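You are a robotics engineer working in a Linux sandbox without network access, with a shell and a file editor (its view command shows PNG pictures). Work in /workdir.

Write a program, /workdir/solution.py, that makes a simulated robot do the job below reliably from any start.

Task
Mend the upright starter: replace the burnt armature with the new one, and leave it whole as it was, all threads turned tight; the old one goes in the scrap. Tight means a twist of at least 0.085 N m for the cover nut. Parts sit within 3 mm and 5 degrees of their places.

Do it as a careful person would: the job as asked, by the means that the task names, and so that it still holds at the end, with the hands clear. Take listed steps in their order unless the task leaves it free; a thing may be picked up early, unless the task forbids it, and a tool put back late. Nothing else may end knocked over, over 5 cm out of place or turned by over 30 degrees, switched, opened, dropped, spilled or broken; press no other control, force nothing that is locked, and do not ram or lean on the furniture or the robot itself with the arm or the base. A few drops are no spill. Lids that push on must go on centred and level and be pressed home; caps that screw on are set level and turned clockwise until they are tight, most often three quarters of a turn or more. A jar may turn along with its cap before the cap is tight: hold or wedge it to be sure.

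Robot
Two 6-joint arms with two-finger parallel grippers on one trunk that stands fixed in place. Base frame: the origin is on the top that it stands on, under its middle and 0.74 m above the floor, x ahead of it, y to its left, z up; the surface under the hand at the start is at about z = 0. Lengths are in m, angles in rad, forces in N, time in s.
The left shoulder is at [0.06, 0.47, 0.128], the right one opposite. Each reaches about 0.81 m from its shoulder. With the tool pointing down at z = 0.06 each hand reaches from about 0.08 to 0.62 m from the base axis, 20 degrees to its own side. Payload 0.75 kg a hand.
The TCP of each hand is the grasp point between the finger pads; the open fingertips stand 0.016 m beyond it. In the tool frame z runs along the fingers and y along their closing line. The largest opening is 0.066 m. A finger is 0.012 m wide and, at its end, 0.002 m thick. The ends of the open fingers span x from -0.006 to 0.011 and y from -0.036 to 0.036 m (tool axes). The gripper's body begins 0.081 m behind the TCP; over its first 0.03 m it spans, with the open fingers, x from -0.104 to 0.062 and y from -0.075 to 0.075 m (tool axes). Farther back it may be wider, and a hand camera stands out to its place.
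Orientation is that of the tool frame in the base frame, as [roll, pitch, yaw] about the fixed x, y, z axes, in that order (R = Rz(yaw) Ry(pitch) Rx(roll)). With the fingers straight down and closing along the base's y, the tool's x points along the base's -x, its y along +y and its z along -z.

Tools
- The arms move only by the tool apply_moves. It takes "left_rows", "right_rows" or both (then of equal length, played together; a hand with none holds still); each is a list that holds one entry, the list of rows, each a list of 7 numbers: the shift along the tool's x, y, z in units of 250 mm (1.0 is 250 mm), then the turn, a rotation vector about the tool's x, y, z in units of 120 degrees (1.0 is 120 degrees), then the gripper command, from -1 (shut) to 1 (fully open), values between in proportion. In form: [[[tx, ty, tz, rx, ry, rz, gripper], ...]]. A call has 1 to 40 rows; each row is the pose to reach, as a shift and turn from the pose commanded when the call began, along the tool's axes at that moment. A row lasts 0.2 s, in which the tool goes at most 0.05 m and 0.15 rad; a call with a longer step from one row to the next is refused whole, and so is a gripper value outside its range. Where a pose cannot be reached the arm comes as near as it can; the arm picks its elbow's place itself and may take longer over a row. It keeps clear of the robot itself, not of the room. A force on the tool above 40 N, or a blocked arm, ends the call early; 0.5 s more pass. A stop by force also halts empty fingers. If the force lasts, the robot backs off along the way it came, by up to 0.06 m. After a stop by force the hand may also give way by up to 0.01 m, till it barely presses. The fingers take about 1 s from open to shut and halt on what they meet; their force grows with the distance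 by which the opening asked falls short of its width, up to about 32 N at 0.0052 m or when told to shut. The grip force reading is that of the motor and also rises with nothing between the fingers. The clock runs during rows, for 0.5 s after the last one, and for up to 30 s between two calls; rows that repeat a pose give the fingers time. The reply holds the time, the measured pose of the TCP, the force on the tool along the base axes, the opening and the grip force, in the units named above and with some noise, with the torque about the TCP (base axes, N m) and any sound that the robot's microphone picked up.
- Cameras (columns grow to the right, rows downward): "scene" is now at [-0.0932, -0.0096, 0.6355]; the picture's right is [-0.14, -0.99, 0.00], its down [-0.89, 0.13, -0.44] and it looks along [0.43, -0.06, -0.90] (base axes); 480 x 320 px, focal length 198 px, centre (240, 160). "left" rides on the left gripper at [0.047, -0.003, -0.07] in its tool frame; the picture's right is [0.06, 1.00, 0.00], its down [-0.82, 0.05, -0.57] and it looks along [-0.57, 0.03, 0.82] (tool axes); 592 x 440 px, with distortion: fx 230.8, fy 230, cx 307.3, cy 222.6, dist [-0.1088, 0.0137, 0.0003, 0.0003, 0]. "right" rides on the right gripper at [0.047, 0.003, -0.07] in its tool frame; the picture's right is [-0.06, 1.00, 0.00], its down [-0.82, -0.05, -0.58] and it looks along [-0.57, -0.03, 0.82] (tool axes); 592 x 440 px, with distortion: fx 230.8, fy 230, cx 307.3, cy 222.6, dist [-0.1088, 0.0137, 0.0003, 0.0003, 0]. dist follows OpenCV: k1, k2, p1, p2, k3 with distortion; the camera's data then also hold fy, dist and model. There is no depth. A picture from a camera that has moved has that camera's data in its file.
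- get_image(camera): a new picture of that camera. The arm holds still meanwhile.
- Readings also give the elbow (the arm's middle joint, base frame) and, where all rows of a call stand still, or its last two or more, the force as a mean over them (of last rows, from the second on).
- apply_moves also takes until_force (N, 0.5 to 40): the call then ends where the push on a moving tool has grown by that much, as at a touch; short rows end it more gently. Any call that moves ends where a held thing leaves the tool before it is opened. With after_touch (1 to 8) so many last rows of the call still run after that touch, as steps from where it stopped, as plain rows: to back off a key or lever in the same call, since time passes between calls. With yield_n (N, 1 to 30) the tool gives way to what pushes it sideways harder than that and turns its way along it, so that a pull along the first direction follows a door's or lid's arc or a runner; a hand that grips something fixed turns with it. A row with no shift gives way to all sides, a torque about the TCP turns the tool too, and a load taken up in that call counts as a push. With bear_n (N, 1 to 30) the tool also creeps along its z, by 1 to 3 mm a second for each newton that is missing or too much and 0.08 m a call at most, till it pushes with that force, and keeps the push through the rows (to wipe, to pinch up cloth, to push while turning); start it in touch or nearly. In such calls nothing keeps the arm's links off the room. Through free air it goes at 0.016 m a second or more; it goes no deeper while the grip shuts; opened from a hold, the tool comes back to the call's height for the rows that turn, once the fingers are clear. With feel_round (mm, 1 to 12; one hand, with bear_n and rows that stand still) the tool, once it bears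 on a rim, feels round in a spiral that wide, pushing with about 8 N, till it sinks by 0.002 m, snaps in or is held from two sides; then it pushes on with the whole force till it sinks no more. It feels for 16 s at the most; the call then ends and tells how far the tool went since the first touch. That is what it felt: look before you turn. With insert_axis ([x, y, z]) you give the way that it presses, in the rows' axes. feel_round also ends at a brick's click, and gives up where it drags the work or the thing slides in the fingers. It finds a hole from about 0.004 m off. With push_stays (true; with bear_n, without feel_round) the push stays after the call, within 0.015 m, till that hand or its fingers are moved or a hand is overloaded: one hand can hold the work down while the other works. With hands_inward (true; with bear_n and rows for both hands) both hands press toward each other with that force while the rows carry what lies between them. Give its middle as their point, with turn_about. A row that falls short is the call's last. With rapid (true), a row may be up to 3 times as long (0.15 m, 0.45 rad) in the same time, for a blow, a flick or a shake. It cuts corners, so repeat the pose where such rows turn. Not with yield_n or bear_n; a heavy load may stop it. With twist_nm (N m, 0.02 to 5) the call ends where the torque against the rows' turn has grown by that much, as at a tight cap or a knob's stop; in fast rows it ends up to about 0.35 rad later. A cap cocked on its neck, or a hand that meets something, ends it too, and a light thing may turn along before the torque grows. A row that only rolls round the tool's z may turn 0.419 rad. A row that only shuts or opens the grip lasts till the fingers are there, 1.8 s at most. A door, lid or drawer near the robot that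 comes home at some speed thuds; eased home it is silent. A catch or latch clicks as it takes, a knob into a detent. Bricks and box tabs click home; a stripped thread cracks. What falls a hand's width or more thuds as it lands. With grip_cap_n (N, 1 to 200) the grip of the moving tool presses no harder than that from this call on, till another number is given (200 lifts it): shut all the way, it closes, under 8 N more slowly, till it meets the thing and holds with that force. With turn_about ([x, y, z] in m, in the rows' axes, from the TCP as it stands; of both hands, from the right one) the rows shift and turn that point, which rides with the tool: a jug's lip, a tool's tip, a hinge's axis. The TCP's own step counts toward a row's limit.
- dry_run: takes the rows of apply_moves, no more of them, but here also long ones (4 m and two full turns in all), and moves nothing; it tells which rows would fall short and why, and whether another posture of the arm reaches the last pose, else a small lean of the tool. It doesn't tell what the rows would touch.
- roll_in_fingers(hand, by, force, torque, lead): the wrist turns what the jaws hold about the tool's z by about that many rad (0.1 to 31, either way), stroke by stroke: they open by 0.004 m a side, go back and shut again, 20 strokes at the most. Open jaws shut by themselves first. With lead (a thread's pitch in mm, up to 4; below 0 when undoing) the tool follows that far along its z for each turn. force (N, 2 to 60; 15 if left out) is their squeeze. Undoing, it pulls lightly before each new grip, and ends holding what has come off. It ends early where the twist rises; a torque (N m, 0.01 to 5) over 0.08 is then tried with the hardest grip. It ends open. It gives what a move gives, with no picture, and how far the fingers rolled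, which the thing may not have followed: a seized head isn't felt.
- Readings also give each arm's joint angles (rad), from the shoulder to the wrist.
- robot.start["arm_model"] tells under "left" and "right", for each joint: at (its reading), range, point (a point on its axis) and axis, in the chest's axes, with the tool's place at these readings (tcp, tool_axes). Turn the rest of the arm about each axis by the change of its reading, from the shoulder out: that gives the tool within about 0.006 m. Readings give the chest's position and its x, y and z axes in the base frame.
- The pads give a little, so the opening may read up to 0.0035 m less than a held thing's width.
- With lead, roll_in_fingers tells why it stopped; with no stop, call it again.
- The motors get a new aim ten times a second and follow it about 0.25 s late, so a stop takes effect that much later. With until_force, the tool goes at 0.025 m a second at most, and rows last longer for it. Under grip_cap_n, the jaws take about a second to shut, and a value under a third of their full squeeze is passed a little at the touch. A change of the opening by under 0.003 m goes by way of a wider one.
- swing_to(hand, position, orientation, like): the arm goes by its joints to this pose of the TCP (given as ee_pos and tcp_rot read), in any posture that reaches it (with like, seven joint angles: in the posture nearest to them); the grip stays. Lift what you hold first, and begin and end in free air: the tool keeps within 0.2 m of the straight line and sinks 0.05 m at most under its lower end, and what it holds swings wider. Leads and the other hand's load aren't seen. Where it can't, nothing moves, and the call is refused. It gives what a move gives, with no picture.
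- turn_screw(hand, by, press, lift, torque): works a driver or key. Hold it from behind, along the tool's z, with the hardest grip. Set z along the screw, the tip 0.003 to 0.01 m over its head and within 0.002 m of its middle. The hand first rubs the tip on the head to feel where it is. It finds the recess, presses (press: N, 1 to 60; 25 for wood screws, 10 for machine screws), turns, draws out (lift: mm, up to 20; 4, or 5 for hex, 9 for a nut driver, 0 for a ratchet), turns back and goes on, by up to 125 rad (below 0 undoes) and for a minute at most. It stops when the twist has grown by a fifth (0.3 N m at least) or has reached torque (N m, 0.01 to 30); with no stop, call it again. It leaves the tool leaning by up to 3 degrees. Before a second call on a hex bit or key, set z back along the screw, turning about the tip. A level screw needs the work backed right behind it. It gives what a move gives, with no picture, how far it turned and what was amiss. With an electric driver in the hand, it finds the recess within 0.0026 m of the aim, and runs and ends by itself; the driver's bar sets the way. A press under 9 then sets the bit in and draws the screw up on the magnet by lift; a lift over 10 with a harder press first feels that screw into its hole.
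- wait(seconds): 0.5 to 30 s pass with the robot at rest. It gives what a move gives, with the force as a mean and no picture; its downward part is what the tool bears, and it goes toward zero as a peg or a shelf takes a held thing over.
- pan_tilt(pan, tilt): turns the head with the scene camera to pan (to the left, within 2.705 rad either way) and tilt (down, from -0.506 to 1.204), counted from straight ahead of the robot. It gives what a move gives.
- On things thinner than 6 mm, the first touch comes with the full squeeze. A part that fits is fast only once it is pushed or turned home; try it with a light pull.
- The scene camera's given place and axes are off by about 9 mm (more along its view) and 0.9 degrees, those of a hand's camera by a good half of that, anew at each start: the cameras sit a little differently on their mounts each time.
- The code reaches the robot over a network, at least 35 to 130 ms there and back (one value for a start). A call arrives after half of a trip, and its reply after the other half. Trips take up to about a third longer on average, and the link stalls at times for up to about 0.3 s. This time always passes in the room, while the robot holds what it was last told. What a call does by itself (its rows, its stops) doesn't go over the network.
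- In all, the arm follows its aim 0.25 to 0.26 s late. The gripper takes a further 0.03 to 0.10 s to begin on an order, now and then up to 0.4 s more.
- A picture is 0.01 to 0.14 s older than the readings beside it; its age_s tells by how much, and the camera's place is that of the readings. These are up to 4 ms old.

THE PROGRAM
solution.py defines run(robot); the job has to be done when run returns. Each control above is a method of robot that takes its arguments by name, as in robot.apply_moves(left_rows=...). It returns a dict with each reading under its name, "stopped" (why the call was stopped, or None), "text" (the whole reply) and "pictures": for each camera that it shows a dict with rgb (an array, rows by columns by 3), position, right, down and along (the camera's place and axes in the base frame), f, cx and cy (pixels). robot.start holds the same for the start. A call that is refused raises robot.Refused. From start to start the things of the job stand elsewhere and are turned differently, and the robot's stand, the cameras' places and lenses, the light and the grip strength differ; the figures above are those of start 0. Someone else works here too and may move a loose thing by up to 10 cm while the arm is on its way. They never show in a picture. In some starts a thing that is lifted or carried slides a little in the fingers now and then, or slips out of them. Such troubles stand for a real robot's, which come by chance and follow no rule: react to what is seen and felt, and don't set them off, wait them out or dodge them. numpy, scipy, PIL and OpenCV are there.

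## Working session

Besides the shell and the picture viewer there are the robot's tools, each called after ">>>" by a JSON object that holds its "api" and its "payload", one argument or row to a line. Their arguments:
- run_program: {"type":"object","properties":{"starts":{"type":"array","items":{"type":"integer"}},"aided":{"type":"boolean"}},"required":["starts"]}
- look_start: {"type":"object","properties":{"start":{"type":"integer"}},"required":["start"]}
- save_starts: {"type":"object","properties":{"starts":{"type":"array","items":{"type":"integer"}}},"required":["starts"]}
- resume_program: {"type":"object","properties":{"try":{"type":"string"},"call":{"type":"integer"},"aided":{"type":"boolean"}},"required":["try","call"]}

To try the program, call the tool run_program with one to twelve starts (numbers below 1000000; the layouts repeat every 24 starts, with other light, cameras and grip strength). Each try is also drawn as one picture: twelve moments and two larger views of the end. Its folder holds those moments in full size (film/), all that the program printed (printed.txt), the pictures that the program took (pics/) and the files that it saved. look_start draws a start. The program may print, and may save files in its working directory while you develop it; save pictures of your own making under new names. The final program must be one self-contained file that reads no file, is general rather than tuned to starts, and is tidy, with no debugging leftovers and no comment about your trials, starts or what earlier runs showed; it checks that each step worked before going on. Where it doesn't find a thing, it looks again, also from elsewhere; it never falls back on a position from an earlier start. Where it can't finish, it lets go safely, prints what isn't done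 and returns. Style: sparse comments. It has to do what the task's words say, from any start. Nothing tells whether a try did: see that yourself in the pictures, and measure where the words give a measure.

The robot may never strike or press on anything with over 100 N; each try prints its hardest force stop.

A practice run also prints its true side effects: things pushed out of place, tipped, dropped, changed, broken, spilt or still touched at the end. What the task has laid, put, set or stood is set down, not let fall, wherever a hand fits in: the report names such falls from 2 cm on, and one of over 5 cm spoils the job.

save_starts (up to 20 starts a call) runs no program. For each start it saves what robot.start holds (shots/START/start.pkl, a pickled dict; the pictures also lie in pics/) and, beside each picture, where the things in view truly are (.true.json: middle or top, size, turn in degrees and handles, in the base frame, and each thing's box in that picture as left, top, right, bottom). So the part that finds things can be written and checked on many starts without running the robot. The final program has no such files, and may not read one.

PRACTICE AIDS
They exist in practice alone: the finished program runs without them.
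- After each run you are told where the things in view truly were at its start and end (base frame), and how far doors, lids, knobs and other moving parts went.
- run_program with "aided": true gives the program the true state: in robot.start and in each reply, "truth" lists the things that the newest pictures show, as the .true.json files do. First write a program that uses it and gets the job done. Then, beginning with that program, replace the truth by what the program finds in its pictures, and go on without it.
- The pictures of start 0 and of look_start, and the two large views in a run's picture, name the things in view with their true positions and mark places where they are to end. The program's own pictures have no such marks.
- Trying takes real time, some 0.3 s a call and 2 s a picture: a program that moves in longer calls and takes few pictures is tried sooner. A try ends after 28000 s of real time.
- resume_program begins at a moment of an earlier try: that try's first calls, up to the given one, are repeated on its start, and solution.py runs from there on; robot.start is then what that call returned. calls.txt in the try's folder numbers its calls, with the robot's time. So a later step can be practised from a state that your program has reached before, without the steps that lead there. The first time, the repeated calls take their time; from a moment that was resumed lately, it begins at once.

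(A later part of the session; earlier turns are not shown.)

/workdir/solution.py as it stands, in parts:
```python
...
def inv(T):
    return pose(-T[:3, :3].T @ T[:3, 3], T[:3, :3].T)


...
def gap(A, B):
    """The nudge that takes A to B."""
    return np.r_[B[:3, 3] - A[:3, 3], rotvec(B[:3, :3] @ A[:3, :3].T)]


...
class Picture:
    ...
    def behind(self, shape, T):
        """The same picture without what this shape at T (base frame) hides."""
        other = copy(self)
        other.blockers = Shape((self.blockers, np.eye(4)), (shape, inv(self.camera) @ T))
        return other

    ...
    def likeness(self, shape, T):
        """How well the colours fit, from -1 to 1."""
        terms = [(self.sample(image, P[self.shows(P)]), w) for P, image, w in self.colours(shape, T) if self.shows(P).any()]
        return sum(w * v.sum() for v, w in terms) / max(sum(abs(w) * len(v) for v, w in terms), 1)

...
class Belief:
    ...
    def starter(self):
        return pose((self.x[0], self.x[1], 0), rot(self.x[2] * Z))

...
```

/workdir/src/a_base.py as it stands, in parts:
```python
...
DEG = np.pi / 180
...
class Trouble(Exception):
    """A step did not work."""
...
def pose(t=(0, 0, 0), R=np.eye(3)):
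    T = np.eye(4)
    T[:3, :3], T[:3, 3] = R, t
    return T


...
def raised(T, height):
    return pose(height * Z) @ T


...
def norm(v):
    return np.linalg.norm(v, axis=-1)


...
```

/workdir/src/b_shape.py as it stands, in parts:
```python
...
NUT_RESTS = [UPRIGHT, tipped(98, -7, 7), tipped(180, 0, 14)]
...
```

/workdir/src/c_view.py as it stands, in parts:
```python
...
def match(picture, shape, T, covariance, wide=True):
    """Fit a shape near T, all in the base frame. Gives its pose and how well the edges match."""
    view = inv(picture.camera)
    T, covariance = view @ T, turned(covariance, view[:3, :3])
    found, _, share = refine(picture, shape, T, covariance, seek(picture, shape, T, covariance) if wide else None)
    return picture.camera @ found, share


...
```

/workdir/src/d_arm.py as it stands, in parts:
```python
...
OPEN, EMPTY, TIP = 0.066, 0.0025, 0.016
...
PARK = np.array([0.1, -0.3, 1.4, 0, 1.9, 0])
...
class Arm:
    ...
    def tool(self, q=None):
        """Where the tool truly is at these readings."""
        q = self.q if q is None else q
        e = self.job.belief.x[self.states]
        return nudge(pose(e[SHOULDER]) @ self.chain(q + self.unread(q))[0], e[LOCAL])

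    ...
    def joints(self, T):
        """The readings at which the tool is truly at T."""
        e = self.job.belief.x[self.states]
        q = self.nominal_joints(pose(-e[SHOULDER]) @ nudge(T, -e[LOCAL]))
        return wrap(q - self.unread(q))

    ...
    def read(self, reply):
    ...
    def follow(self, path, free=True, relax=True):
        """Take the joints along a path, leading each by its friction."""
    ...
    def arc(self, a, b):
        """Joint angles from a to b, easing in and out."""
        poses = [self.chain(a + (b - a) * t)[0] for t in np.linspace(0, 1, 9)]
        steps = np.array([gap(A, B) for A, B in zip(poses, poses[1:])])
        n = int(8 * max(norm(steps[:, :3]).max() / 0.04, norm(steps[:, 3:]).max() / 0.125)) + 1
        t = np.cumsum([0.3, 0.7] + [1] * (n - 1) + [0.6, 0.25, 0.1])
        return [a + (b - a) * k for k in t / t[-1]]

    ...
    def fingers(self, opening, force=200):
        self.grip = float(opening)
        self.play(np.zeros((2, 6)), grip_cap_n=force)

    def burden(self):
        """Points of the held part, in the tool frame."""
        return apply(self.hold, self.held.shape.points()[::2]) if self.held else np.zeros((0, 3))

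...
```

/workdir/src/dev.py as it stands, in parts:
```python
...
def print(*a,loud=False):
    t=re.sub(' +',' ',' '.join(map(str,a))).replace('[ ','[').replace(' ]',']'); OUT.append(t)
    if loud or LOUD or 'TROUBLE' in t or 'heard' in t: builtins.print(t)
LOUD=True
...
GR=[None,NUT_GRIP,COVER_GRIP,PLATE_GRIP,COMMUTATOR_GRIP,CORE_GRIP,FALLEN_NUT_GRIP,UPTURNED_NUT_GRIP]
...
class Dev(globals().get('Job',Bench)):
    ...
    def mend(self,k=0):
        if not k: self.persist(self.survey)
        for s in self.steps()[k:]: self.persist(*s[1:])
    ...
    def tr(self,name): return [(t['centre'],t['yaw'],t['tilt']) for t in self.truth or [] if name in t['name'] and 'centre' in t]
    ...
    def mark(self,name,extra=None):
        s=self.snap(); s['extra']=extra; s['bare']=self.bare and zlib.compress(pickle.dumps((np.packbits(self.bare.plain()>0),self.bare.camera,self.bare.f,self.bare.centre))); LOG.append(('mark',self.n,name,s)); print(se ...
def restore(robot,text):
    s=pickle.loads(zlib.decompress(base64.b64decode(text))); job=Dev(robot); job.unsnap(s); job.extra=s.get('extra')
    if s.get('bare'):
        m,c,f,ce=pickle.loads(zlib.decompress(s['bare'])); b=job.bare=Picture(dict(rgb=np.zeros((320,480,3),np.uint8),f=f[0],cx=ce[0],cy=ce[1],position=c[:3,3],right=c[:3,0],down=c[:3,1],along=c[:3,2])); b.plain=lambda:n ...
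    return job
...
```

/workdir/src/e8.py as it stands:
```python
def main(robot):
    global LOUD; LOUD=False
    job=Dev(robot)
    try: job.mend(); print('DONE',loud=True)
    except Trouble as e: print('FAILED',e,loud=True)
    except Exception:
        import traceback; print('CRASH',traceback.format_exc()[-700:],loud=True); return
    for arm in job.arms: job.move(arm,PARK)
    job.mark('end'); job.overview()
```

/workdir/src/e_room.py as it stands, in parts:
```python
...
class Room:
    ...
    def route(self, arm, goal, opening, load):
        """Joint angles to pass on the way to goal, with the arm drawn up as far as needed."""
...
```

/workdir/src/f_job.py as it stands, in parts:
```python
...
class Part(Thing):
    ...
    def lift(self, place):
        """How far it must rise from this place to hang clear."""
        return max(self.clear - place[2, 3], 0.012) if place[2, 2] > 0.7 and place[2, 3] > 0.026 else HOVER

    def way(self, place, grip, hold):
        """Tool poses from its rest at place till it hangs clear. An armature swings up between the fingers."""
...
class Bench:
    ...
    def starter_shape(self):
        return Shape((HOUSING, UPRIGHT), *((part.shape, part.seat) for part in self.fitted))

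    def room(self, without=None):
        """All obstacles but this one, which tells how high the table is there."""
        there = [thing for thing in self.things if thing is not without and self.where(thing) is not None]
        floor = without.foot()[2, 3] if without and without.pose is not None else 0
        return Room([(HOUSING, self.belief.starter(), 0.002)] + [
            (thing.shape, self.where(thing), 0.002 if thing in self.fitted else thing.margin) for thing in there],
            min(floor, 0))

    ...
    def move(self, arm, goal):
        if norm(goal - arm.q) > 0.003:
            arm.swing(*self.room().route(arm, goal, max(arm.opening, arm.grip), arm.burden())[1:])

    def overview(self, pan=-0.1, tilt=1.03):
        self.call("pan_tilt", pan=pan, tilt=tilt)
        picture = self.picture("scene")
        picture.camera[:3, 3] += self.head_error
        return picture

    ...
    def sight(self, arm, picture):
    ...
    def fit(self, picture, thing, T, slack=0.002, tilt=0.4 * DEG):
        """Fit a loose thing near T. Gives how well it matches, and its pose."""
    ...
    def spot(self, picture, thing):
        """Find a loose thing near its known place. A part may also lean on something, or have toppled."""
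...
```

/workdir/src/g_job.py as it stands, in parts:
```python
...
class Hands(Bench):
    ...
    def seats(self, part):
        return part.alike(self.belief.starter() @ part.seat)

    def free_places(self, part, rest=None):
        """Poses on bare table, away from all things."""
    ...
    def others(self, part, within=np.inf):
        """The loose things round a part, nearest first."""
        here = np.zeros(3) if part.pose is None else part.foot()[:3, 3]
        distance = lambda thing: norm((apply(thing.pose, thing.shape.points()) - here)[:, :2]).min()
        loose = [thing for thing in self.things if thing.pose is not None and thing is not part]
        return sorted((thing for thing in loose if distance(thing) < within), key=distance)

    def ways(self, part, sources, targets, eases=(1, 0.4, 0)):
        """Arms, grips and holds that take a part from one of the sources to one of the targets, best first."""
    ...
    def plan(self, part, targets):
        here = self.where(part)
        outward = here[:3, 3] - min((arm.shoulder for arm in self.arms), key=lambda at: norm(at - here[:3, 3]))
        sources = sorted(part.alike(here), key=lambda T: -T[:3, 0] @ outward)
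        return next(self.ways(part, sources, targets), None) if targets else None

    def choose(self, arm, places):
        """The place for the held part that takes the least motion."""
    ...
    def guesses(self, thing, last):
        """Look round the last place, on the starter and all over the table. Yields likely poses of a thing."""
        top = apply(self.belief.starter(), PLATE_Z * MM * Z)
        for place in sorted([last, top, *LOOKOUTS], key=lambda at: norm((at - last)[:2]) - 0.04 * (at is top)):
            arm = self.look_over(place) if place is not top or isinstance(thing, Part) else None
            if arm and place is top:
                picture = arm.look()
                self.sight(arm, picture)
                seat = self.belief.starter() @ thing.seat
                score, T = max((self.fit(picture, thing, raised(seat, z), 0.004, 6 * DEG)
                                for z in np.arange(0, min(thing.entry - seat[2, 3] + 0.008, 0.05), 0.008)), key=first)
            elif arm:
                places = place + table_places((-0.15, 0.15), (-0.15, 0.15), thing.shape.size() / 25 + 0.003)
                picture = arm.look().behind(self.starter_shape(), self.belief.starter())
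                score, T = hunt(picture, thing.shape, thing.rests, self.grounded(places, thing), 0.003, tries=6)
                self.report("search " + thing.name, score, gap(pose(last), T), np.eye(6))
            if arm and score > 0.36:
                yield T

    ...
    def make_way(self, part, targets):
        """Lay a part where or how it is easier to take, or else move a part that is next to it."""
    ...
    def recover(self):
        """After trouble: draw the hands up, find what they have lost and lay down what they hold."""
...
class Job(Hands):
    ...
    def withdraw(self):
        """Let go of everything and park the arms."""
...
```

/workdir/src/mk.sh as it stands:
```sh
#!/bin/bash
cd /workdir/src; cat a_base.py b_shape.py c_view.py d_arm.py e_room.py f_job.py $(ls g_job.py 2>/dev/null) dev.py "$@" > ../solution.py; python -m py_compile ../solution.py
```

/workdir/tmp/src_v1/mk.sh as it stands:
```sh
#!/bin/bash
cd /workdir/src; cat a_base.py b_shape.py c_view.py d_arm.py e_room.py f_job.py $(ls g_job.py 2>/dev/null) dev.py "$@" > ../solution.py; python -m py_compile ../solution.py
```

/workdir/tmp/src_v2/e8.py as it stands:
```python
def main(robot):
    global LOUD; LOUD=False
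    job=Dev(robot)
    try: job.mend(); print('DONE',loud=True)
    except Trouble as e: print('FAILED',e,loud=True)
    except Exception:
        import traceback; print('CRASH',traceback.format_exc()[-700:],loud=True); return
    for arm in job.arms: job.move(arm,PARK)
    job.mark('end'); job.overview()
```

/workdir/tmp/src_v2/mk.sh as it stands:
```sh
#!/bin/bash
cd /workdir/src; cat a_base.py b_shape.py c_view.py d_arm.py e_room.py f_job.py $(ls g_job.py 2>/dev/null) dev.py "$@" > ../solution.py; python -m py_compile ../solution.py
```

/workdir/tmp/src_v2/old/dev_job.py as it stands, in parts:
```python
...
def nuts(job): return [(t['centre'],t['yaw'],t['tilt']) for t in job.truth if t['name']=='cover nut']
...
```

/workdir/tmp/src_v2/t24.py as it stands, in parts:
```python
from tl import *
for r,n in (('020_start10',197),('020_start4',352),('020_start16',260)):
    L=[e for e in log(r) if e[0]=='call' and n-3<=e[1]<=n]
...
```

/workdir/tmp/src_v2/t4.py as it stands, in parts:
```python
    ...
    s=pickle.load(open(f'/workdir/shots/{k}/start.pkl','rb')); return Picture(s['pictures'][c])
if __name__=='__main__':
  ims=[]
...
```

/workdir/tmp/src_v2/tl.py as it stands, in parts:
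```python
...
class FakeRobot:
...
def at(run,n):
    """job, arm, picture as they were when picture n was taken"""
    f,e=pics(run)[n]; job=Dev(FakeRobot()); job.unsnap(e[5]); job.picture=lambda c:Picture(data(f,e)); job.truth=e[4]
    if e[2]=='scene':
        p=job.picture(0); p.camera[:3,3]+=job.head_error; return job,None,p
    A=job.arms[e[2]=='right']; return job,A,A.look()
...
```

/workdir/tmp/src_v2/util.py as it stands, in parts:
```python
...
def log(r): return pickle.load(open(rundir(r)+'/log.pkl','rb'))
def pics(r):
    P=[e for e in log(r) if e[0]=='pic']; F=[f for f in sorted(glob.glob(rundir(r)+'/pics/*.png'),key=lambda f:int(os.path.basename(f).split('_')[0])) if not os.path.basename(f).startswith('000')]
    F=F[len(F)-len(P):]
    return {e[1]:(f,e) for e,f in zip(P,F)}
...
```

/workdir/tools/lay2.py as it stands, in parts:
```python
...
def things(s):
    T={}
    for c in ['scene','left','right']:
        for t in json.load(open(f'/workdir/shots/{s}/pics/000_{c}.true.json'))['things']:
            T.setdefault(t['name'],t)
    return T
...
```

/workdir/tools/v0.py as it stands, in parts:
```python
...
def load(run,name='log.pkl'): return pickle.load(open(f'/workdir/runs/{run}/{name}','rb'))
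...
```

```bash
cd /workdir/src; ./mk.sh e8.py; cat > t25.py <<'E'
from tl import *
import time
# layout 6 relay
job,_,pic=at('020_start6',[n for n,(f,e) in pics('020_start6').items() if e[2]=='scene'][0]) if 0 else (None,None,None)
def marked(run,name):
    import base64,zlib
    s=[e for e in log(run) if e[0]=='mark' and e[2]==name][-1][3]
    return restore(FakeRobot(),base64.b64encode(zlib.compress(pickle.dumps(s))).decode())
if __name__=='__main__':
    print([ (e[1],e[2]) for e in log('020_start6') if e[0]=='mark'])
    job=marked('020_start6','install 5')
    print([ (t.name,None if t.pose is None else t.pose[:3,3].round(3)) for t in job.things])
    for m in (0.01,0.003):
        job.leaflet.margin=m; job.block.margin=min(m,.006)
        t0=time.time(); print(m,job.plan(job.new,job.seats(job.new)),time.time()-t0)
        free=job.free_places(job.new); print(len(free))
        t0=time.time(); ch=[w[-1] for w in islice(job.ways(job.new,free,job.seats(job.new),eases=(0.5,)),60)]; print(len(ch),time.time()-t0,{tuple(c[:2,3].round(2)) for c in ch})
        for pl in (ch,free):
            t0=time.time(); p=job.plan(job.new,pl); print(p and (p[0].side,GR.index(p[1]),[i for i,h in enumerate(p[1].holds) if h is p[2]]),time.time()-t0)
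E
timeout 560 python t25.py
```

```text
[(39, 'set_aside 3'), (110, 'set_aside 4'), (195, 'set_aside 2'), (218, 'set_aside 1'), (235, 'scrap 0'), (257, 'install 5'), (270, 'end')]
[('burnt armature', array([0.3 , -0.3 , 0.02])), ('brush plate', array([0.5 , 0.24, 0.])), ('end cover', array([0.18, 0. , 0.])), ('cover nut', array([0.46, 0.18, -0.])), ('cover nut', array([0.24, -0.04, -0.])), ('new armature', array([0.4 , -0.14, 0.02])), ('block', array([0.23, -0.17, 0.])), ('scrap tray', array([0.27, -0.35, -0.])), ('leaflet', array([0.46, -0.14, 0.]))]
0.01 None 0.267195463180542
1788
60 1.3235161304473877 {(np.float64(0.07), np.float64(-0.25)), (np.float64(0.1), np.float64(-0.16)), (np.float64(0.09), np.float64(0.15)), (np.float64(-0.01), np.float64(0.19)), (np.float64(0.12), np.float64(0.22)), (np.float64(0.16), np.float64(0.16)), (np.float64(0.05), np.float64(-0.27)), (np.float64(0.03), np.float64(0.23)), (np.float64(0.23), np.float64(0.27)), (np.float64(0.28), np.float64(0.24)), (np.float64(0.11), np.float64(-0.27)), (np.float64(0.15), np.float64(0.13)), (np.float64(0.34), np.float64(0.18)), (np.float64(0.17), np.float64(0.17)), (np.float64(0.35), np.float64(0.19)), (np.float64(0.08), np.float64(-0.2)), (np.float64(0.19), np.float64(0.15)), (np.float64(0.13), np.float64(0.11)), (np.float64(0.05), np.float64(0.21)), (np.float64(0.13), np.float64(0.15)), (np.float64(0.22), np.float64(0.22)), (np.float64(-0.01), np.float64(-0.25)), (np.float64(0.13), np.float64(-0.19)), (np.float64(0.16), np.float64(0.14)), (np.float64(0.24), np.float64(0.12)), (np.float64(0.0), np.float64(0.2)), (np.float64(0.23), np.float64(0.25)), (np.float64(0.03), np.float64(0.29)), (np.float64(-0.01), np.float64(-0.17)), (np.float64(0.1), np.float64(0.22)), (np.float64(0.1), np.float64(0.3)), (np.float64(0.08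), np.float64(-0.3)), (np.float64(0.07), np.float64(-0.21)), (np.float64(0.31), np.float64(0.21)), (np.float64(0.33), np.float64(0.19)), (np.float64(0.07), np.float64(-0.13)), (np.float64(0.16), np.float64(0.12)), (np.float64(0.19), np.float64(0.21)), (np.float64(0.13), np.float64(-0.29)), (np.float64(0.27), np.float64(0.09)), (np.float64(0.03), np.float64(-0.15)), (np.float64(0.05), np.float64(-0.15)), (np.float64(0.04), np.float64(-0.28)), (np.float64(0.05), np.float64(-0.07)), (np.float64(0.17), np.float64(0.13)), (np.float64(0.15), np.float64(0.17)), (np.float64(0.09), np.float64(0.09)), (np.float64(0.25), np.float64(0.19)), (np.float64(0.33), np.float64(0.25)), (np.float64(0.29), np.float64(0.23)), (np.float64(0.19), np.float64(0.19)), (np.float64(0.17), np.float64(0.29)), (np.float64(0.09), np.float64(0.25)), (np.float64(0.13), np.float64(0.19)), (np.float64(0.13), np.float64(-0.23)), (np.float64(0.11), np.float64(0.09)), (np.float64(0.1), np.float64(0.18)), (np.float64(0.16), np.float64(0.26)), (np.float64(0.13), np.float64(-0.15)), (np.float64(0.18), np.float64(-0.26))}
None 0.47475528717041016
None 0.4871830940246582
0.003 None 0.2682926654815674
1788
60 1.319753885269165 {(np.float64(0.07), np.float64(-0.25)), (np.float64(0.1), np.float64(-0.16)), (np.float64(0.09), np.float64(0.15)), (np.float64(-0.01), np.float64(0.19)), (np.float64(0.12), np.float64(0.22)), (np.float64(0.16), np.float64(0.16)), (np.float64(0.05), np.float64(-0.27)), (np.float64(0.03), np.float64(0.23)), (np.float64(0.23), np.float64(0.27)), (np.float64(0.28), np.float64(0.24)), (np.float64(0.11), np.float64(-0.27)), (np.float64(0.15), np.float64(0.13)), (np.float64(0.34), np.float64(0.18)), (np.float64(0.17), np.float64(0.17)), (np.float64(0.35), np.float64(0.19)), (np.float64(0.08), np.float64(-0.2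)), (np.float64(0.19), np.float64(0.15)), (np.float64(0.13), np.float64(0.11)), (np.float64(0.05), np.float64(0.21)), (np.float64(0.13), np.float64(0.15)), (np.float64(0.22), np.float64(0.22)), (np.float64(-0.01), np.float64(-0.25)), (np.float64(0.13), np.float64(-0.19)), (np.float64(0.16), np.float64(0.14)), (np.float64(0.24), np.float64(0.12)), (np.float64(0.0), np.float64(0.2)), (np.float64(0.23), np.float64(0.25)), (np.float64(0.03), np.float64(0.29)), (np.float64(-0.01), np.float64(-0.17)), (np.float64(0.1), np.float64(0.22)), (np.float64(0.1), np.float64(0.3)), (np.float64(0.08), np.float64(-0.3)), (np.float64(0.07), np.float64(-0.21)), (np.float64(0.31), np.float64(0.21)), (np.float64(0.33), np.float64(0.19)), (np.float64(0.07), np.float64(-0.13)), (np.float64(0.16), np.float64(0.12)), (np.float64(0.19), np.float64(0.21)), (np.float64(0.13), np.float64(-0.29)), (np.float64(0.27), np.float64(0.09)), (np.float64(0.03), np.float64(-0.15)), (np.float64(0.05), np.float64(-0.15)), (np.float64(0.04), np.float64(-0.28)), (np.float64(0.05), np.float64(-0.07)), (np.float64(0.17), np.float64(0.13)), (np.float64(0.15), np.float64(0.17)), (np.float64(0.09), np.float64(0.09)), (np.float64(0.25), np.float64(0.19)), (np.float64(0.33), np.float64(0.25)), (np.float64(0.29), np.float64(0.23)), (np.float64(0.19), np.float64(0.19)), (np.float64(0.17), np.float64(0.29)), (np.float64(0.09), np.float64(0.25)), (np.float64(0.13), np.float64(0.19)), (np.float64(0.13), np.float64(-0.23)), (np.float64(0.11), np.float64(0.09)), (np.float64(0.1), np.float64(0.18)), (np.float64(0.16), np.float64(0.26)), (np.float64(0.13), np.float64(-0.15)), (np.float64(0.18), np.float64(-0.26))}
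('right', 5, [28]) 0.22606778144836426
('right', 5, [28]) 0.2264084815979004
```

```bash
cd /workdir/src; cat > t26.py <<'E'
from t25 import *
def show(p): return p and (p[0].side,GR.index(p[1]),[i for i,h in enumerate(p[1].holds) if h is p[2]])
print([ (e[1],e[2]) for e in log('020_start16') if e[0]=='mark'])
job=marked('020_start16','install 2'); j2,A,pic=at('020_start16',390)
print(j2.tr('cover'))
for t,u in zip(job.things,j2.things): print(t.name, None if u.pose is None else u.pose[:3,3].round(3))
job.cover.pose=j2.cover.pose
ok=job.spot(pic,job.cover); print(ok, job.cover.pose[:3,3])
print(show(job.plan(job.cover,job.seats(job.cover))))
for t in job.others(job.cover,0.12): print(t.name, job.spot(pic,t)); t.margin=0.003
print(show(job.plan(job.cover,job.seats(job.cover))))
def fake_take(part,places):
    p=job.plan(part,places); print('TAKE',part.name,len(places),show(p)); return p[0]
job.take=fake_take; job.lay=lambda arm,places: print('LAY')
t0=time.time(); job.make_way(job.cover,job.seats(job.cover)); print(time.time()-t0)
print('--- tilted plate')
job,A,pic=at('020_start10',278); print(job.tr('plate'),job.tr('nut'))
print(job.plate.pose)
E
timeout 560 python t26.py; grep -n "" /workdir/runs/020_start10*/out.txt | sed -n '/MARK set_aside 1/,$p' | cut -c1-200 | head -70
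```

```text
[(34, 'set_aside 3'), (118, 'set_aside 4'), (194, 'set_aside 2'), (212, 'set_aside 1'), (230, 'scrap 0'), (253, 'install 5'), (337, 'install 1'), (385, 'install 2'), (400, 'end')]
[([0.4, 0.047, 0.017], -59.0, 0), ([0.078, 0.095, 0.007], 119.0, 0), ([0.355, 0.036, 0.007], 119.0, 0)]
burnt armature [0.27 -0.42 0.02]
brush plate None
end cover None
cover nut [0.36 0.04 -0.]
cover nut [0.08 0.1 -0.]
new armature None
block [0.22 -0.19 0.]
scrap tray [0.28 -0.36 0.]
leaflet [0.49 0.03 0.]
69:188 MARK set_aside 1 t 419.7
70:190 learn 0.67 m 1 [-0.21 0.21 -0.13] [-0.1 -0.06 0.01]
71:193 round brush plate l z 136.4 err [0.3 0.3 0.8] [-0.3 -0.1 0.] F [-0.1, 2.3, -0.5] Tz -0.01 op 0.0556
72:194 pinched l z 136.4 F [-0.8, 1.8, 0.7] Tz -0.01 op 0.0416
73:195 lifted l z 166.4 err [0.1 1.2 -1.6] [0.4 0.1 0.1] F [-1.2, 4.4, -4.1] Tz -0.03 op 0.0416
74:196 held brush plate 0.56 m 0 [0.08 -0.01 0.54] [-0.16 0.34 0.43]
75:197 STOPPED stopped in row 14 (left hand): the held thing left the tool; the commanded pose is now the measured one
76:198 TROUBLE the left arm was stopped in row 14 (left hand): the held thing left the tool
77:203 search brush plate 0.64 m 5 [-12.06 -0.54 3.69] [-0.08 -0.67 130.21]
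78:203 MARK scrap 0 t 450.7
79:206 learn 0.73 m 3 [0.75 0.55 -0.55] [-0.04 0.01 0.03]
80:207 round burnt armature r z 133.1 err [0.4 0.2 -0.8] [-0. 0. 0.2] F [1.7, 5.2, 0.8] Tz 0.13 op 0.0288
81:208 pinched r z 133.2 F [-2.2, -3.3, 0.4] Tz 0.0 op 0.0208
82:209 lifted r z 130.1 err [0.1 0.9 5.] [0.7 -0.3 -0.4] F [4.7, 9.7, 2.1] Tz 0.03 op 0.0208
83:210 held burnt armature 0.59 m 1 [1.94 0.48 -1.17] [-0.21 0.57 -0.19]
84:212 held burnt armature 0.59 m 1 [-0.19 -0.67 2.09] [0.29 0.3 0.25]
85:212 spot scrap tray 0.97 m 0 [1.63 -0.7 0.36] [0.1 0.04 -0.16] 1.00
86:214 lower r z 27.0 err [0.7 0.6 0.4] [-0. 0.1 -0.1] F [-0.8, 0.5, 4.8] Tz -0.07 op 0.0208
87:215 lower r z 24.2 err [0.1 1.3 0.7] [0.1 0.1 -0.1] F [1.8, 1.7, 3.7] Tz 0.1 op 0.0208
88:216 lower r z 22.4 err [0.4 1.6 1.7] [0.1 0.1 -0.2] F [-0.6, 1.7, 8.6] Tz 0.03 op 0.0208
89:217 lower r z 19.6 err [1. 2.4 1.9] [0.2 0. -0.4] F [0.3, 2.6, 8.7] Tz 0.03 op 0.0208
90:218 lower r z 17.0 err [1.2 2.5 2.2] [0.2 0. -0.1] F [0.4, 4.3, 9.1] Tz -0.22 op 0.0208
91:219 lower r z 15.7 err [1.2 2.4 3.5] [0.1 -0. -0.] F [-1.1, 1.1, 19.0] Tz -0.01 op 0.0208
92:223 spot burnt armature 0.56 m 15 [2.12 -5.51 6.47] [0.54 0.07 0.47] 0.76
93:223 MARK install 5 t 503.6
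94:226 spot new armature 0.65 m 1 [8.89 -0.22 0.64] [0.03 0.01 -1.6] 0.64
95:228 spot new armature 0.68 m 0 [-0.11 0.04 -0.34] [-0.02 -0. 0.08] 0.66
96:230 round new armature r z 30.4 err [-0.1 -0.4 -0.] [-0.2 -0.1 0.1] F [-1.5, -2.0, 0.7] Tz 0.11 op 0.0288
97:231 pinched r z 30.3 F [4.4, 3.5, 0.5] Tz 0.06 op 0.0216
98:234 lifted r z 18.2 err [0.1 0.7 0.4] [0.1 -0. -0.] F [1.3, 1.1, -4.5] Tz 0.0 op 0.0208
99:235 held new armature 0.66 m 2 [4.43 -0.1 0.14] [0.04 3.08 0.04]
100:238 held new armature 0.53 m 1 [4.38 0.55 1.29] [-0.23 2.49 -0.22]
101:238 held new armature 0.39 m 6 [-16.86 1.54 3.2] [-0.62 -14.45 -1.08]
102:238 learn 0.84 m 3 [-1.07 0.84 0.37] [-0.19 -0.08 -0.06]
103:240 held new armature 0.67 m 1 [-3.78 0.31 -0.79] [-0.15 -2.04 -0.09]
104:240 learn 0.80 m 1 [0.03 0.08 -0.16] [-0.05 -0.01 0.08]
105:248 aimed r z 118.2 err [-0.9 -0.7 1.2] [-0.2 0. 0.1] F [-4.1, -9.0, -7.9] Tz 0.07 op 0.0208
106:249 lower r z 113.9 err [0.6 1.5 0.1] [0.2 -0. -0.2] F [5.5, 14.1, 1.8] Tz -0.04 op 0.0208
107:250 lower r z 106.2 err [0.5 0.9 -3.1] [-0.1 0.1 -0.2] F [6.0, 16.9, 1.5] Tz -0.03 op 0.0208
108:251 lower r z 102.7 err [0.5 0.9 -2.3] [-0.1 0. -0.1] F [5.9, 16.9, 1.4] Tz -0.02 op 0.0208
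109:252 lower r z 98.0 err [0.6 0.8 -2.6] [-0. -0. -0.2] F [6.6, 16.2, 1.5] Tz -0.1 op 0.0208
110:253 lower r z 93.3 err [0.6 0.4 -2.9] [-0.1 -0. -0.2] F [6.9, 16.4, 0.9] Tz -0.01 op 0.0208
111:254 lower r z 89.5 err [0.6 0.9 -2.2] [0. -0. -0.1] F [5.4, 16.4, 0.7] Tz -0.06 op 0.0208
112:255 lower r z 85.9 err [0.8 0.8 -1.4] [0. -0.1 -0.1] F [6.5, 15.2, 0.3] Tz -0.05 op 0.0208
113:256 lower r z 80.9 err [0.6 0.7 -2.] [-0. -0.1 -0.] F [5.9, 15.0, 0.2] Tz -0.07 op 0.0208
114:257 lower r z 78.0 err [0.6 0.8 -0.5] [0.1 -0.1 0.] F [7.0, 14.1, -0.2] Tz -0.02 op 0.0208
115:258 lower r z 73.9 err [0.7 0.7 -0.2] [0.1 -0.2 0.] F [5.5, 13.8, 0.0] Tz -0.08 op 0.0208
116:259 lower r z 71.5 err [0.7 1.2 1.8] [0.3 -0.2 0.1] F [4.4, 11.8, -0.7] Tz -0.02 op 0.0208
117:260 lower r z 64.7 err [0.7 1. -0.6] [0.3 -0.1 -0.1] F [2.7, 7.7, 1.1] Tz -0.03 op 0.0208
118:261 lower r z 60.0 err [0.3 0.3 -0.9] [0.1 -0.2 -0.2] F [1.7, 2.9, -2.7] Tz -0.06 op 0.0208
119:262 lower r z 57.6 err [0.6 1.1 1.2] [0.1 -0.1 -0.1] F [-0.7, -0.5, 0.9] Tz -0.08 op 0.0208
120:263 lower r z 54.8 err [1.1 1.3 2.7] [0.2 -0.3 -0.2] F [3.8, 11.4, 0.2] Tz -0.04 op 0.0208
121:264 lower r z 48.8 err [1. 1.1 1.2] [0.4 -0.3 0.1] F [2.8, 5.9, -1.8] Tz -0.08 op 0.0208
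122:265 lower r z 44.1 err [1.1 1.2 0.8] [0.5 -0.3 -0.1] F [-0.5, 1.4, 0.8] Tz -0.06 op 0.0208
123:266 lower r z 39.8 err [1.2 0.9 0.9] [0.4 -0.3 -0.] F [1.1, 1.9, 0.7] Tz -0.07 op 0.0208
124:267 lower r z 34.7 err [1.1 0.7 0.2] [0.5 -0.3 -0.2] F [2.3, 3.2, 0.3] Tz 0.0 op 0.0208
125:268 lower r z 31.2 err [1.5 0.6 1.2] [0.5 -0.3 -0.1] F [-0.2, 3.2, 0.6] Tz -0.03 op 0.0208
126:269 lower r z 27.8 err [1.4 0.6 2.2] [0.5 -0.4 -0.2] F [-1.8, -7.8, -0.9] Tz -0.16 op 0.0208
127:270 lower r z 27.9 err [1.4 1.3 6.7] [0.7 -0.3 -0.1] F [1.2, 0.8, 5.2] Tz 0.0 op 0.0208
128:271 held new armature 0.73 m 0 [-2.16 -0.54 -0.87] [0.25 -1.33 0.18]
129:271 short 0.00 m 0 [1.68 -0.71 0.05] [-0.75 -0.65 -0.06]
130:275 learn 0.77 m 2 [0.63 0.04 -0.11] [-0.06 0.13 -0.]
131:275 seated new armature 0.76 m 0 [0. -0.2 0.85] [-0.17 -0.08 -0.]
132:275 MARK install 1 t 598.8
133:278 spot brush plate 0.29 m 3 [0.42 -1.73 3.48] [0.15 -0.02 -1.13] 0.86
134:280 search brush plate 0.65 m 1 [0.77 -0.04 2.36] [0.38 0.01 -50.1]
135:282 spot brush plate 0.31 m 5 [0.01 -2.02 4.08] [0.31 0.08 -0.79] 0.87
136:284 search brush plate 0.67 m 1 [-0.01 -0.32 2.02] [0.49 -0.09 -50.32]
137:286 spot brush plate 0.26 m 6 [-0.64 -1.15 4.78] [0.13 -0.1 -0.42] 0.89
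138:288 search brush plate 0.66 m 5 [-0.53 0.23 3.03] [0.05 -0.7 129.6]Traceback (most recent call last):
  File "/workdir/src/t26.py", line 8, in <module>
    ok=job.spot(pic,job.cover); print(ok, job.cover.pose[:3,3])
  File "/workdir/solution.py", line 1203, in spot
    share, found = self.fit(picture, thing, thing.pose)
                   ~~~~~~~~^^^^^^^^^^^^^^^^^^^^^^^^^^^^
  File "/workdir/solution.py", line 1195, in fit
    doubt = pivoted(spread([0.008, 0.008, slack], [tilt, tilt, 5 * DEG]), (T - thing.foot(T))[:3, 3])
                                                                               ~~~~~~~~~~^^^
  File "/workdir/solution.py", line 1022, in foot
    return T @ inv(self.rest(T))
                   ~~~~~~~~~^^^
  File "/workdir/solution.py", line 1017, in rest
    return min(self.rests, key=lambda rest: abs(rest[2, 2] - T[2, 2]))
  File "/workdir/solution.py", line 1017, in <lambda>
    return min(self.rests, key=lambda rest: abs(rest[2, 2] - T[2, 2]))
                                                             ~^^^^^^
TypeError: 'NoneType' object is not subscriptable
```

```bash
cd /workdir/src; sed -i 's/^job.cover.pose=j2.cover.pose/job.cover.pose=pose((.4,.047,0),rot(-59*DEG*Z))/' t26.py; cat >> t26.py <<'E'
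print(job.spot(pic,job.plate), job.plate.pose.round(3), np.arccos(job.plate.pose[2,2])/DEG)
print(show(job.plan(job.plate,job.seats(job.plate))))
E
timeout 560 python t26.py
```

```text
[(34, 'set_aside 3'), (118, 'set_aside 4'), (194, 'set_aside 2'), (212, 'set_aside 1'), (230, 'scrap 0'), (253, 'install 5'), (337, 'install 1'), (385, 'install 2'), (400, 'end')]
[([0.4, 0.047, 0.017], -59.0, 0), ([0.078, 0.095, 0.007], 119.0, 0), ([0.355, 0.036, 0.007], 119.0, 0)]
burnt armature [0.27 -0.42 0.02]
brush plate None
end cover None
cover nut [0.36 0.04 -0.]
cover nut [0.08 0.1 -0.]
new armature None
block [0.22 -0.19 0.]
scrap tray [0.28 -0.36 0.]
leaflet [0.49 0.03 0.]
385 spot end cover 0.55 m 1 [3.99 3.61 -1.19] [0.05 -0.04 0.08] 0.85 1.00
385 spot end cover 0.56 m 1 [4.14 3.67 -1.3] [0.29 -0.3 0.09] 0.85 1.00
True [0.4 0.05 -0.]
None
385 spot cover nut 0.79 m 0 [-0.56 -0.45 -0.33] [-0.04 0.03 0.] 0.81 1.00
cover nut True
385 spot leaflet 0.78 m 5 [0.36 3.6 -2.83] [0.42 0.45 1.22] 0.67 1.00
leaflet True
('left', 2, [2])
TAKE end cover 60 ('left', 2, [2])
LAY
0.6145761013031006
--- tilted plate
[([0.288, 0.142, 0.013], -50.0, 14), ([0.273, 0.435, 0.021], -94.0, 0), ([0.413, 0.435, 0.032], -80.0, 0), ([0.343, 0.505, 0.01], -90.0, 0), ([0.273, 0.575, 0.021], -83.0, 0)] [([0.272, 0.167, 0.007], 123.0, 0), ([0.116, -0.058, 0.007], 30.0, 0)]
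[[0.65 0.76 0. 0.29]
 [-0.76 0.65 0. 0.14]
 [0. 0. 1. 0.]
 [0. 0. 0. 1.]]
278 spot brush plate 0.29 m 3 [0.42 -1.73 3.48] [0.15 -0.02 -1.13] 0.86 1.00
278 spot brush plate 0.58 m 3 [0.14 -0.27 4.43] [12.99 3.4 -0.76] 0.80 0.97
True [[0.63 0.78 0.06 0.29]
 [-0.75 0.62 -0.23 0.14]
 [-0.21 0.1 0.97 0.01]
 [0. 0. 0. 1.]] 13.430892956955125
('left', 3, [0])
```

```bash
cd /workdir/src; cat > t27.py <<'E'
from tl import *
import re,collections
R={'new armature':18.3,'brush plate':41.8,'end cover':42,'cover nut':7}
D=collections.defaultdict(list)
for d in sorted(glob.glob('/workdir/runs/018*')+glob.glob('/workdir/runs/020*')):
    for l in open(d+'/out.txt'):
        m=re.match(r'(\d+) seated (.*?) ([\d.]+) m \S+ \[(.*?)\] \[(.*?)\]',l)
        if m:
            t=np.array(m[4].split(),float); r=np.array(m[5].split(),float)
            D[m[2]].append((float(m[3]),t[2]+norm(r[:2])*DEG*R[m[2]],t[2],norm(r[:2])))
for k,v in D.items():
    v=np.array(v); print(k,len(v),'\n share',np.sort(v[:,0])[:5],'\n h',np.sort(v[:,1])[[0,1,-3,-2,-1]],'\n tilt',np.sort(v[:,3])[-3:])
E
python t27.py; cat > t28.py <<'E'
from t26 import show,marked
from tl import *
import time
for run in ('020_start16','020_start3','020_start8'):
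  job=marked(run,'install 2'); job.fitted.append(job.cover); job.cover.pose=None
  nut=job.nuts[0]; rng=np.random.default_rng(0)
  for rest,name in zip(NUT_RESTS,('up','side','inv')):
    for k in range(4):
        fp=job.free_places(nut,rest); nut.pose=fp[rng.integers(len(fp))]
        t0=time.time(); p=job.plan(nut,job.seats(nut)); print(name,nut.pose[:2,3],'direct',show(p),end=' ')
        def fake_take(part,places):
            p=job.plan(part,places); print('TAKE',part.name,len(places),'z-axis %.2f'%places[0][2,2],show(p),end=' '); return p[0]
        job.take=fake_take; job.lay=lambda arm,places: None
        if not p: job.make_way(nut,job.seats(nut))
        print('%.1f'%(time.time()-t0))
E
sed -i 's/^print(\[ (e\[1\]/if __name__!="__main__": raise SystemExit\n&/' t26.py; sed -i 's/^from t26 import show,marked/from t25 import marked\ndef show(p): return p and (p[0].side,GR.index(p[1]),[i for i,h in enumerate(p[1].holds) if h is p[2]])/' t28.py; timeout 500 python t28.py
```

```text
new armature 17 
 share [0.55 0.57 0.57 0.58 0.59] 
 h [0.38 0.43 1.62 1.66 2.28] 
 tilt [0.42 0.44 0.51]
brush plate 16 
 share [0.57 0.59 0.62 0.62 0.62] 
 h [-0.16 -0.04 0.41 0.69 0.7] 
 tilt [0.56 0.78 1.05]
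end cover 15 
 share [0.55 0.56 0.57 0.58 0.59] 
 h [0. 0.01 0.4 0.44 0.49] 
 tilt [0.51 0.55 0.67]
cover nut 108 
 share [0.57 0.59 0.6 0.61 0.62] 
 h [-2.31 -1.42 0.66 0.66 0.67] 
 tilt [1.38 1.52 1.63]Traceback (most recent call last):
  File "/workdir/src/t28.py", line 11, in <module>
    t0=time.time(); p=job.plan(nut,job.seats(nut)); print(name,nut.pose[:2,3],'direct',show(p),end=' ')
                                                    ~~~~~^^^^^^^^^^^^^^^^^^^^^^^^^^^^^^^^^^^^^^^^^^^^^^
TypeError: print() got an unexpected keyword argument 'end'
```

```bash
cd /workdir/src; sed -i 's/^import time/import time\nfrom builtins import print/' t28.py; timeout 550 python t28.py
```

```text
up [0.24 0.24] direct ('left', 1, [0]) 0.0
up [0.34 0.18] direct ('left', 1, [0]) 0.0
up [0.36 0.12] direct ('left', 1, [0]) 0.0
up [ 0.4 -0.2] direct ('right', 1, [0]) 0.0
side [ 0.08 -0.17] direct None TAKE cover nut 3360 z-axis 0.96 ('left', 6, [1]) 3.7
side [ 0.49 -0.3 ] direct None TAKE cover nut 60 z-axis 1.00 ('right', 6, [0]) 1.7
side [ 0.39 -0.28] direct None TAKE cover nut 60 z-axis 1.00 ('right', 6, [0]) 1.7
side [ 0.13 -0.3 ] direct None 0.7
inv [ 0.38 -0.24] direct None TAKE cover nut 3360 z-axis -0.50 ('right', 7, [0]) 1.6
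inv [0.46 0.22] direct None TAKE cover nut 3360 z-axis -0.50 ('left', 7, [0]) 1.7
inv [0.4  0.18] direct None TAKE cover nut 3360 z-axis -0.50 ('left', 7, [0]) 1.8
inv [0.14 0.26] direct None TAKE cover nut 3360 z-axis -0.50 ('left', 7, [0]) 2.0
up [0.44 0.24] direct None TAKE cover nut 21 z-axis 1.00 ('left', 1, [0]) 0.6
up [0.32 0.2 ] direct None TAKE cover nut 21 z-axis 1.00 ('left', 1, [0]) 0.5
up [0.1  0.18] direct None TAKE cover nut 21 z-axis 1.00 ('left', 1, [0]) 0.6
up [0.12 0.06] direct ('right', 1, [0]) 0.1
side [0.19 0.08] direct None TAKE cover nut 21 z-axis 1.00 ('left', 6, [0]) 0.8
side [ 0.39 -0.28] direct None 0.7
side [ 0.1  -0.25] direct None TAKE cover nut 21 z-axis 1.00 ('right', 6, [0]) 1.0
side [ 0.39 -0.3 ] direct None TAKE cover nut 3240 z-axis 0.96 ('right', 6, [3]) 0.9
inv [ 0.2  -0.06] direct None TAKE cover nut 3240 z-axis -0.50 ('right', 7, [0]) 1.8
inv [0.24 0.24] direct None TAKE cover nut 3240 z-axis -0.50 ('left', 7, [0]) 1.1
inv [0.4 0.2] direct None TAKE cover nut 3240 z-axis -0.50 ('left', 7, [0]) 1.2
inv [0.26 0.26] direct None TAKE cover nut 3240 z-axis -0.50 ('left', 7, [0]) 1.1
up [0.14 0.24] direct ('left', 1, [0]) 0.0
up [0.38 0.12] direct ('left', 1, [0]) 0.0
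up [0.38 0.02] direct ('left', 1, [0]) 0.0
up [ 0.1  -0.18] direct None TAKE cover nut 35 z-axis 1.00 ('right', 1, [0]) 0.5
side [ 0.05 -0.16] direct None TAKE cover nut 35 z-axis 1.00 ('right', 6, [0]) 1.8
side [ 0.51 -0.3 ] direct None TAKE cover nut 3084 z-axis 0.96 ('right', 6, [1]) 1.0
side [ 0.16 -0.29] direct None TAKE cover nut 35 z-axis 1.00 ('right', 6, [0]) 1.0
side [ 0.12 -0.31] direct None TAKE cover nut 35 z-axis 1.00 ('right', 6, [0]) 0.7
inv [ 0.2  -0.24] direct None TAKE cover nut 3084 z-axis -0.50 ('right', 7, [0]) 1.3
inv [0.4  0.22] direct None TAKE cover nut 3084 z-axis -0.50 ('left', 7, [0]) 1.2
inv [0.44 0.12] direct None TAKE cover nut 3084 z-axis -0.50 ('left', 7, [0]) 1.2
inv [0.14 0.26] direct None TAKE cover nut 3084 z-axis -0.50 ('left', 7, [0]) 1.3
```

```bash
cd /workdir/src; ls ../shots | wc -l; cat > inj.py <<'E'
class Inj(Dev):
    inject={}
    def carry(self,arm,places,above=0.0):
        key=(self.things.index(arm.held),'in' if places[0][2,3]>0.026 else 'out')
        if key in self.inject:
            frac=self.inject.pop(key); place=self.choose(arm,places)
            for o in self.arms:
                if o is not arm and norm(o.q-PARK)>0.2: self.move(o,PARK)
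            goal=arm.joints(raised(arm.held.way(place,arm.style,arm.hold)[-1],above))
            stops=self.room().route(arm,goal,arm.opening,arm.burden())
            path=[q for a,b in zip(stops,stops[1:]) if norm(b-a)>1e-4 for q in arm.arc(a,b)]
            k=int(len(path)*frac)
            if k>2: arm.follow(path[:k-2])
            print(self.n,'INJECT',key,frac,(arm.tool()@arm.hold)[:3,3]*1e3,loud=True)
            arm.grip=min(arm.opening+0.012,OPEN)
            arm.follow(path[max(k-2,0):k] or [arm.q],free=False,relax=False)
            arm.fingers(0)
            raise Trouble('injected')
        return super().carry(arm,places,above)
def main(robot):
    global LOUD; LOUD=False
    job=Inj(robot)
    k=min(IDS,key=lambda k:norm(np.array(IDS[k])-np.r_[robot.start['left_ee_pos'],robot.start['right_ee_pos']]))
    if norm(np.array(IDS[k])-np.r_[robot.start['left_ee_pos'],robot.start['right_ee_pos']])<0.002: job.inject=dict(PLAN.get(k,{}))
    try: job.mend(); print('DONE',loud=True)
    except (Trouble,robot.Refused) as e:
        print('FAILED',e,loud=True)
        with suppress(Trouble,robot.Refused): job.recover()
    except Exception:
        import traceback; print('CRASH',traceback.format_exc()[-700:],loud=True); return
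    job.withdraw()
    job.mark('end'); job.overview()
E
python - <<'E'
import pickle,glob,numpy as np
D={}
for f in glob.glob('/workdir/shots/*/start.pkl'):
    s=pickle.load(open(f,'rb')); D[int(f.split('/')[-2])]=[*s['left_ee_pos'],*s['right_ee_pos']]
print(sorted(D)); A=np.array([D[k] for k in sorted(D)]); d=np.linalg.norm(A[:,None]-A,axis=2)+np.eye(len(A)); print(d.min())
open('/workdir/src/ids.py','w').write('IDS=%r\n'%D)
E
cat > p1.py <<'E'
PLAN={18:{(4,'in'):.5},19:{(4,'in'):.7},20:{(4,'in'):.3},21:{(4,'in'):.85},22:{(4,'in'):.6},23:{(4,'in'):.4},
 0:{(2,'out'):.3,(0,'out'):.5,(5,'in'):.5,(1,'in'):1.0},
 2:{(1,'out'):0.,(0,'out'):.25,(5,'in'):.8,(2,'in'):1.0},
 5:{(3,'out'):0.,(2,'out'):0.,(5,'in'):1.0,(1,'in'):.7}}
E
./mk.sh ids.py p1.py inj.py
```

```text
24
[0, 1, 2, 3, 4, 5, 6, 7, 8, 9, 10, 11, 12, 13, 14, 15, 16, 17, 18, 19, 20, 21, 22, 23]
0.0021047565179849116
```

```bash
cd /workdir/src; sed -i 's/place\[2, 2\] > 0.7 and place\[2, 3\] > 0.026 else HOVER/place[2, 2] > 0.7 and place[2, 3] > 0.018 else HOVER/' f_job.py; ./mk.sh ids.py p1.py inj.py; cat > t29.py <<'E'
from tl import *
import solution; solution.LOUD=False
from builtins import print
for run in ('020_start16','020_start3','020_start8','020_start1','020_start12'):
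    marks={e[2]:e[1] for e in log(run) if e[0]=='mark'}; P=pics(run)
    for mark,absent,present in (('set_aside 2',3,2),('set_aside 1',2,1),('scrap 0',1,0),('install 5',None,None)):
        n=min(k for k in P if k>marks[mark])
        if absent is None: continue
        job,A,pic=at(run,n); job.sight(A,pic); out=[]
        for idx in (absent,present):
            th=job.things[idx]
            if th in job.fitted: job.fitted.remove(th)
            seat=job.belief.starter()@th.seat
            score,T=max((job.fit(pic,th,raised(seat,z),0.004,6*DEG) for z in np.arange(0,min(th.entry-seat[2,3]+0.008,0.05),0.008)),key=first)
            out.append('%s %.2f like %.2f %s'%(th.name,score,pic.behind(job.starter_shape(),job.belief.starter()).likeness(th.shape,inv(pic.camera)@T),gap(seat,T)[:3]*1e3))
        print(run,mark,'| absent',out[0],'| present',out[1])
E
timeout 550 python t29.py
```

```text
020_start16 set_aside 2 | absent cover nut 0.00 like -0.37 [8.22 0.09 9.45] | present end cover 0.61 like 0.82 [0.   0.17 0.1 ]
020_start16 set_aside 1 | absent end cover 0.00 like -0.48 [-6.27  2.53 -9.18] | present brush plate 0.72 like 0.98 [ 0.04 -0.02 -0.08]
020_start16 scrap 0 | absent brush plate 0.00 like -0.02 [-1.07  1.06 -8.38] | present burnt armature 0.44 like 0.25 [-0.38  1.97 50.83]
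020_start3 set_aside 2 | absent cover nut 0.00 like -0.35 [3.63 4.1  4.55] | present end cover 0.68 like 0.89 [ 0.03  0.09 -0.01]
020_start3 set_aside 1 | absent end cover 0.00 like -0.47 [-5.83  3.59 -9.21] | present brush plate 0.71 like 0.96 [ 0.03 -0.01 -0.1 ]
020_start3 scrap 0 | absent brush plate 0.00 like -0.11 [-0.27 -0.19 -1.17] | present burnt armature 0.52 like 0.07 [-0.53 -0.45  1.77]
020_start8 set_aside 2 | absent cover nut 0.00 like -0.50 [ 7.39 10.74 -2.46] | present end cover 0.68 like 0.89 [ 0.02 -0.01  0.04]
020_start8 set_aside 1 | absent end cover 0.45 like 0.44 [ -0.97  -1.12 -26.68] | present brush plate 0.64 like 0.96 [-0.19  0.16  0.1 ]
020_start8 scrap 0 | absent brush plate 0.35 like 0.32 [-0.61  0.12 -3.17] | present burnt armature 0.26 like 0.15 [ -0.64 -10.53   0.43]
020_start1 set_aside 2 | absent cover nut 0.00 like -0.50 [-1.43 10.28 -3.45] | present end cover 0.57 like 0.89 [-0.    0.15 -0.05]
020_start1 set_aside 1 | absent end cover 0.40 like 0.44 [ -0.06  -0.06 -26.8 ] | present brush plate 0.64 like 0.99 [-0.12  0.02 -0.32]
020_start1 scrap 0 | absent brush plate 0.00 like -0.19 [-0.25 -0.2  -1.43] | present burnt armature 0.42 like 0.55 [ 3.73 -0.77 52.39]
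020_start12 set_aside 2 | absent cover nut 0.00 like -0.37 [ 4.4  -0.45 -4.71] | present end cover 0.53 like 0.83 [-0.02  0.23  0.16]
020_start12 set_aside 1 | absent end cover 0.00 like -0.38 [-5.74 10.14 -6.15] | present brush plate 0.67 like 0.84 [ 0.1   0.1  -0.15]
020_start12 scrap 0 | absent brush plate 0.40 like 0.12 [ 0.19  0.7  -4.82] | present burnt armature 0.46 like 0.25 [-0.36 -1.42  2.28]
```

```bash
cd /workdir/src; python - <<'E'
s=open('g_job.py').read()
old=s[s.index("                score, T = max((self.fit(picture, thing, raised(seat, z)"):s.index("            elif arm:\n                places = place")]
new='''                fits = [self.fit(picture, thing, raised(seat, z), 0.004, 6 * DEG)
                        for z in np.arange(0, min(thing.entry - seat[2, 3] + 0.008, 0.04), 0.008)]
                score, T = max(((share * (T[2, 3] > seat[2, 3] - 0.0025), T) for share, T in fits), key=first)
'''
s=s.replace(old,new); open('g_job.py','w').write(s)
E
./mk.sh ids.py p1.py inj.py
```

```text
(no output)
```

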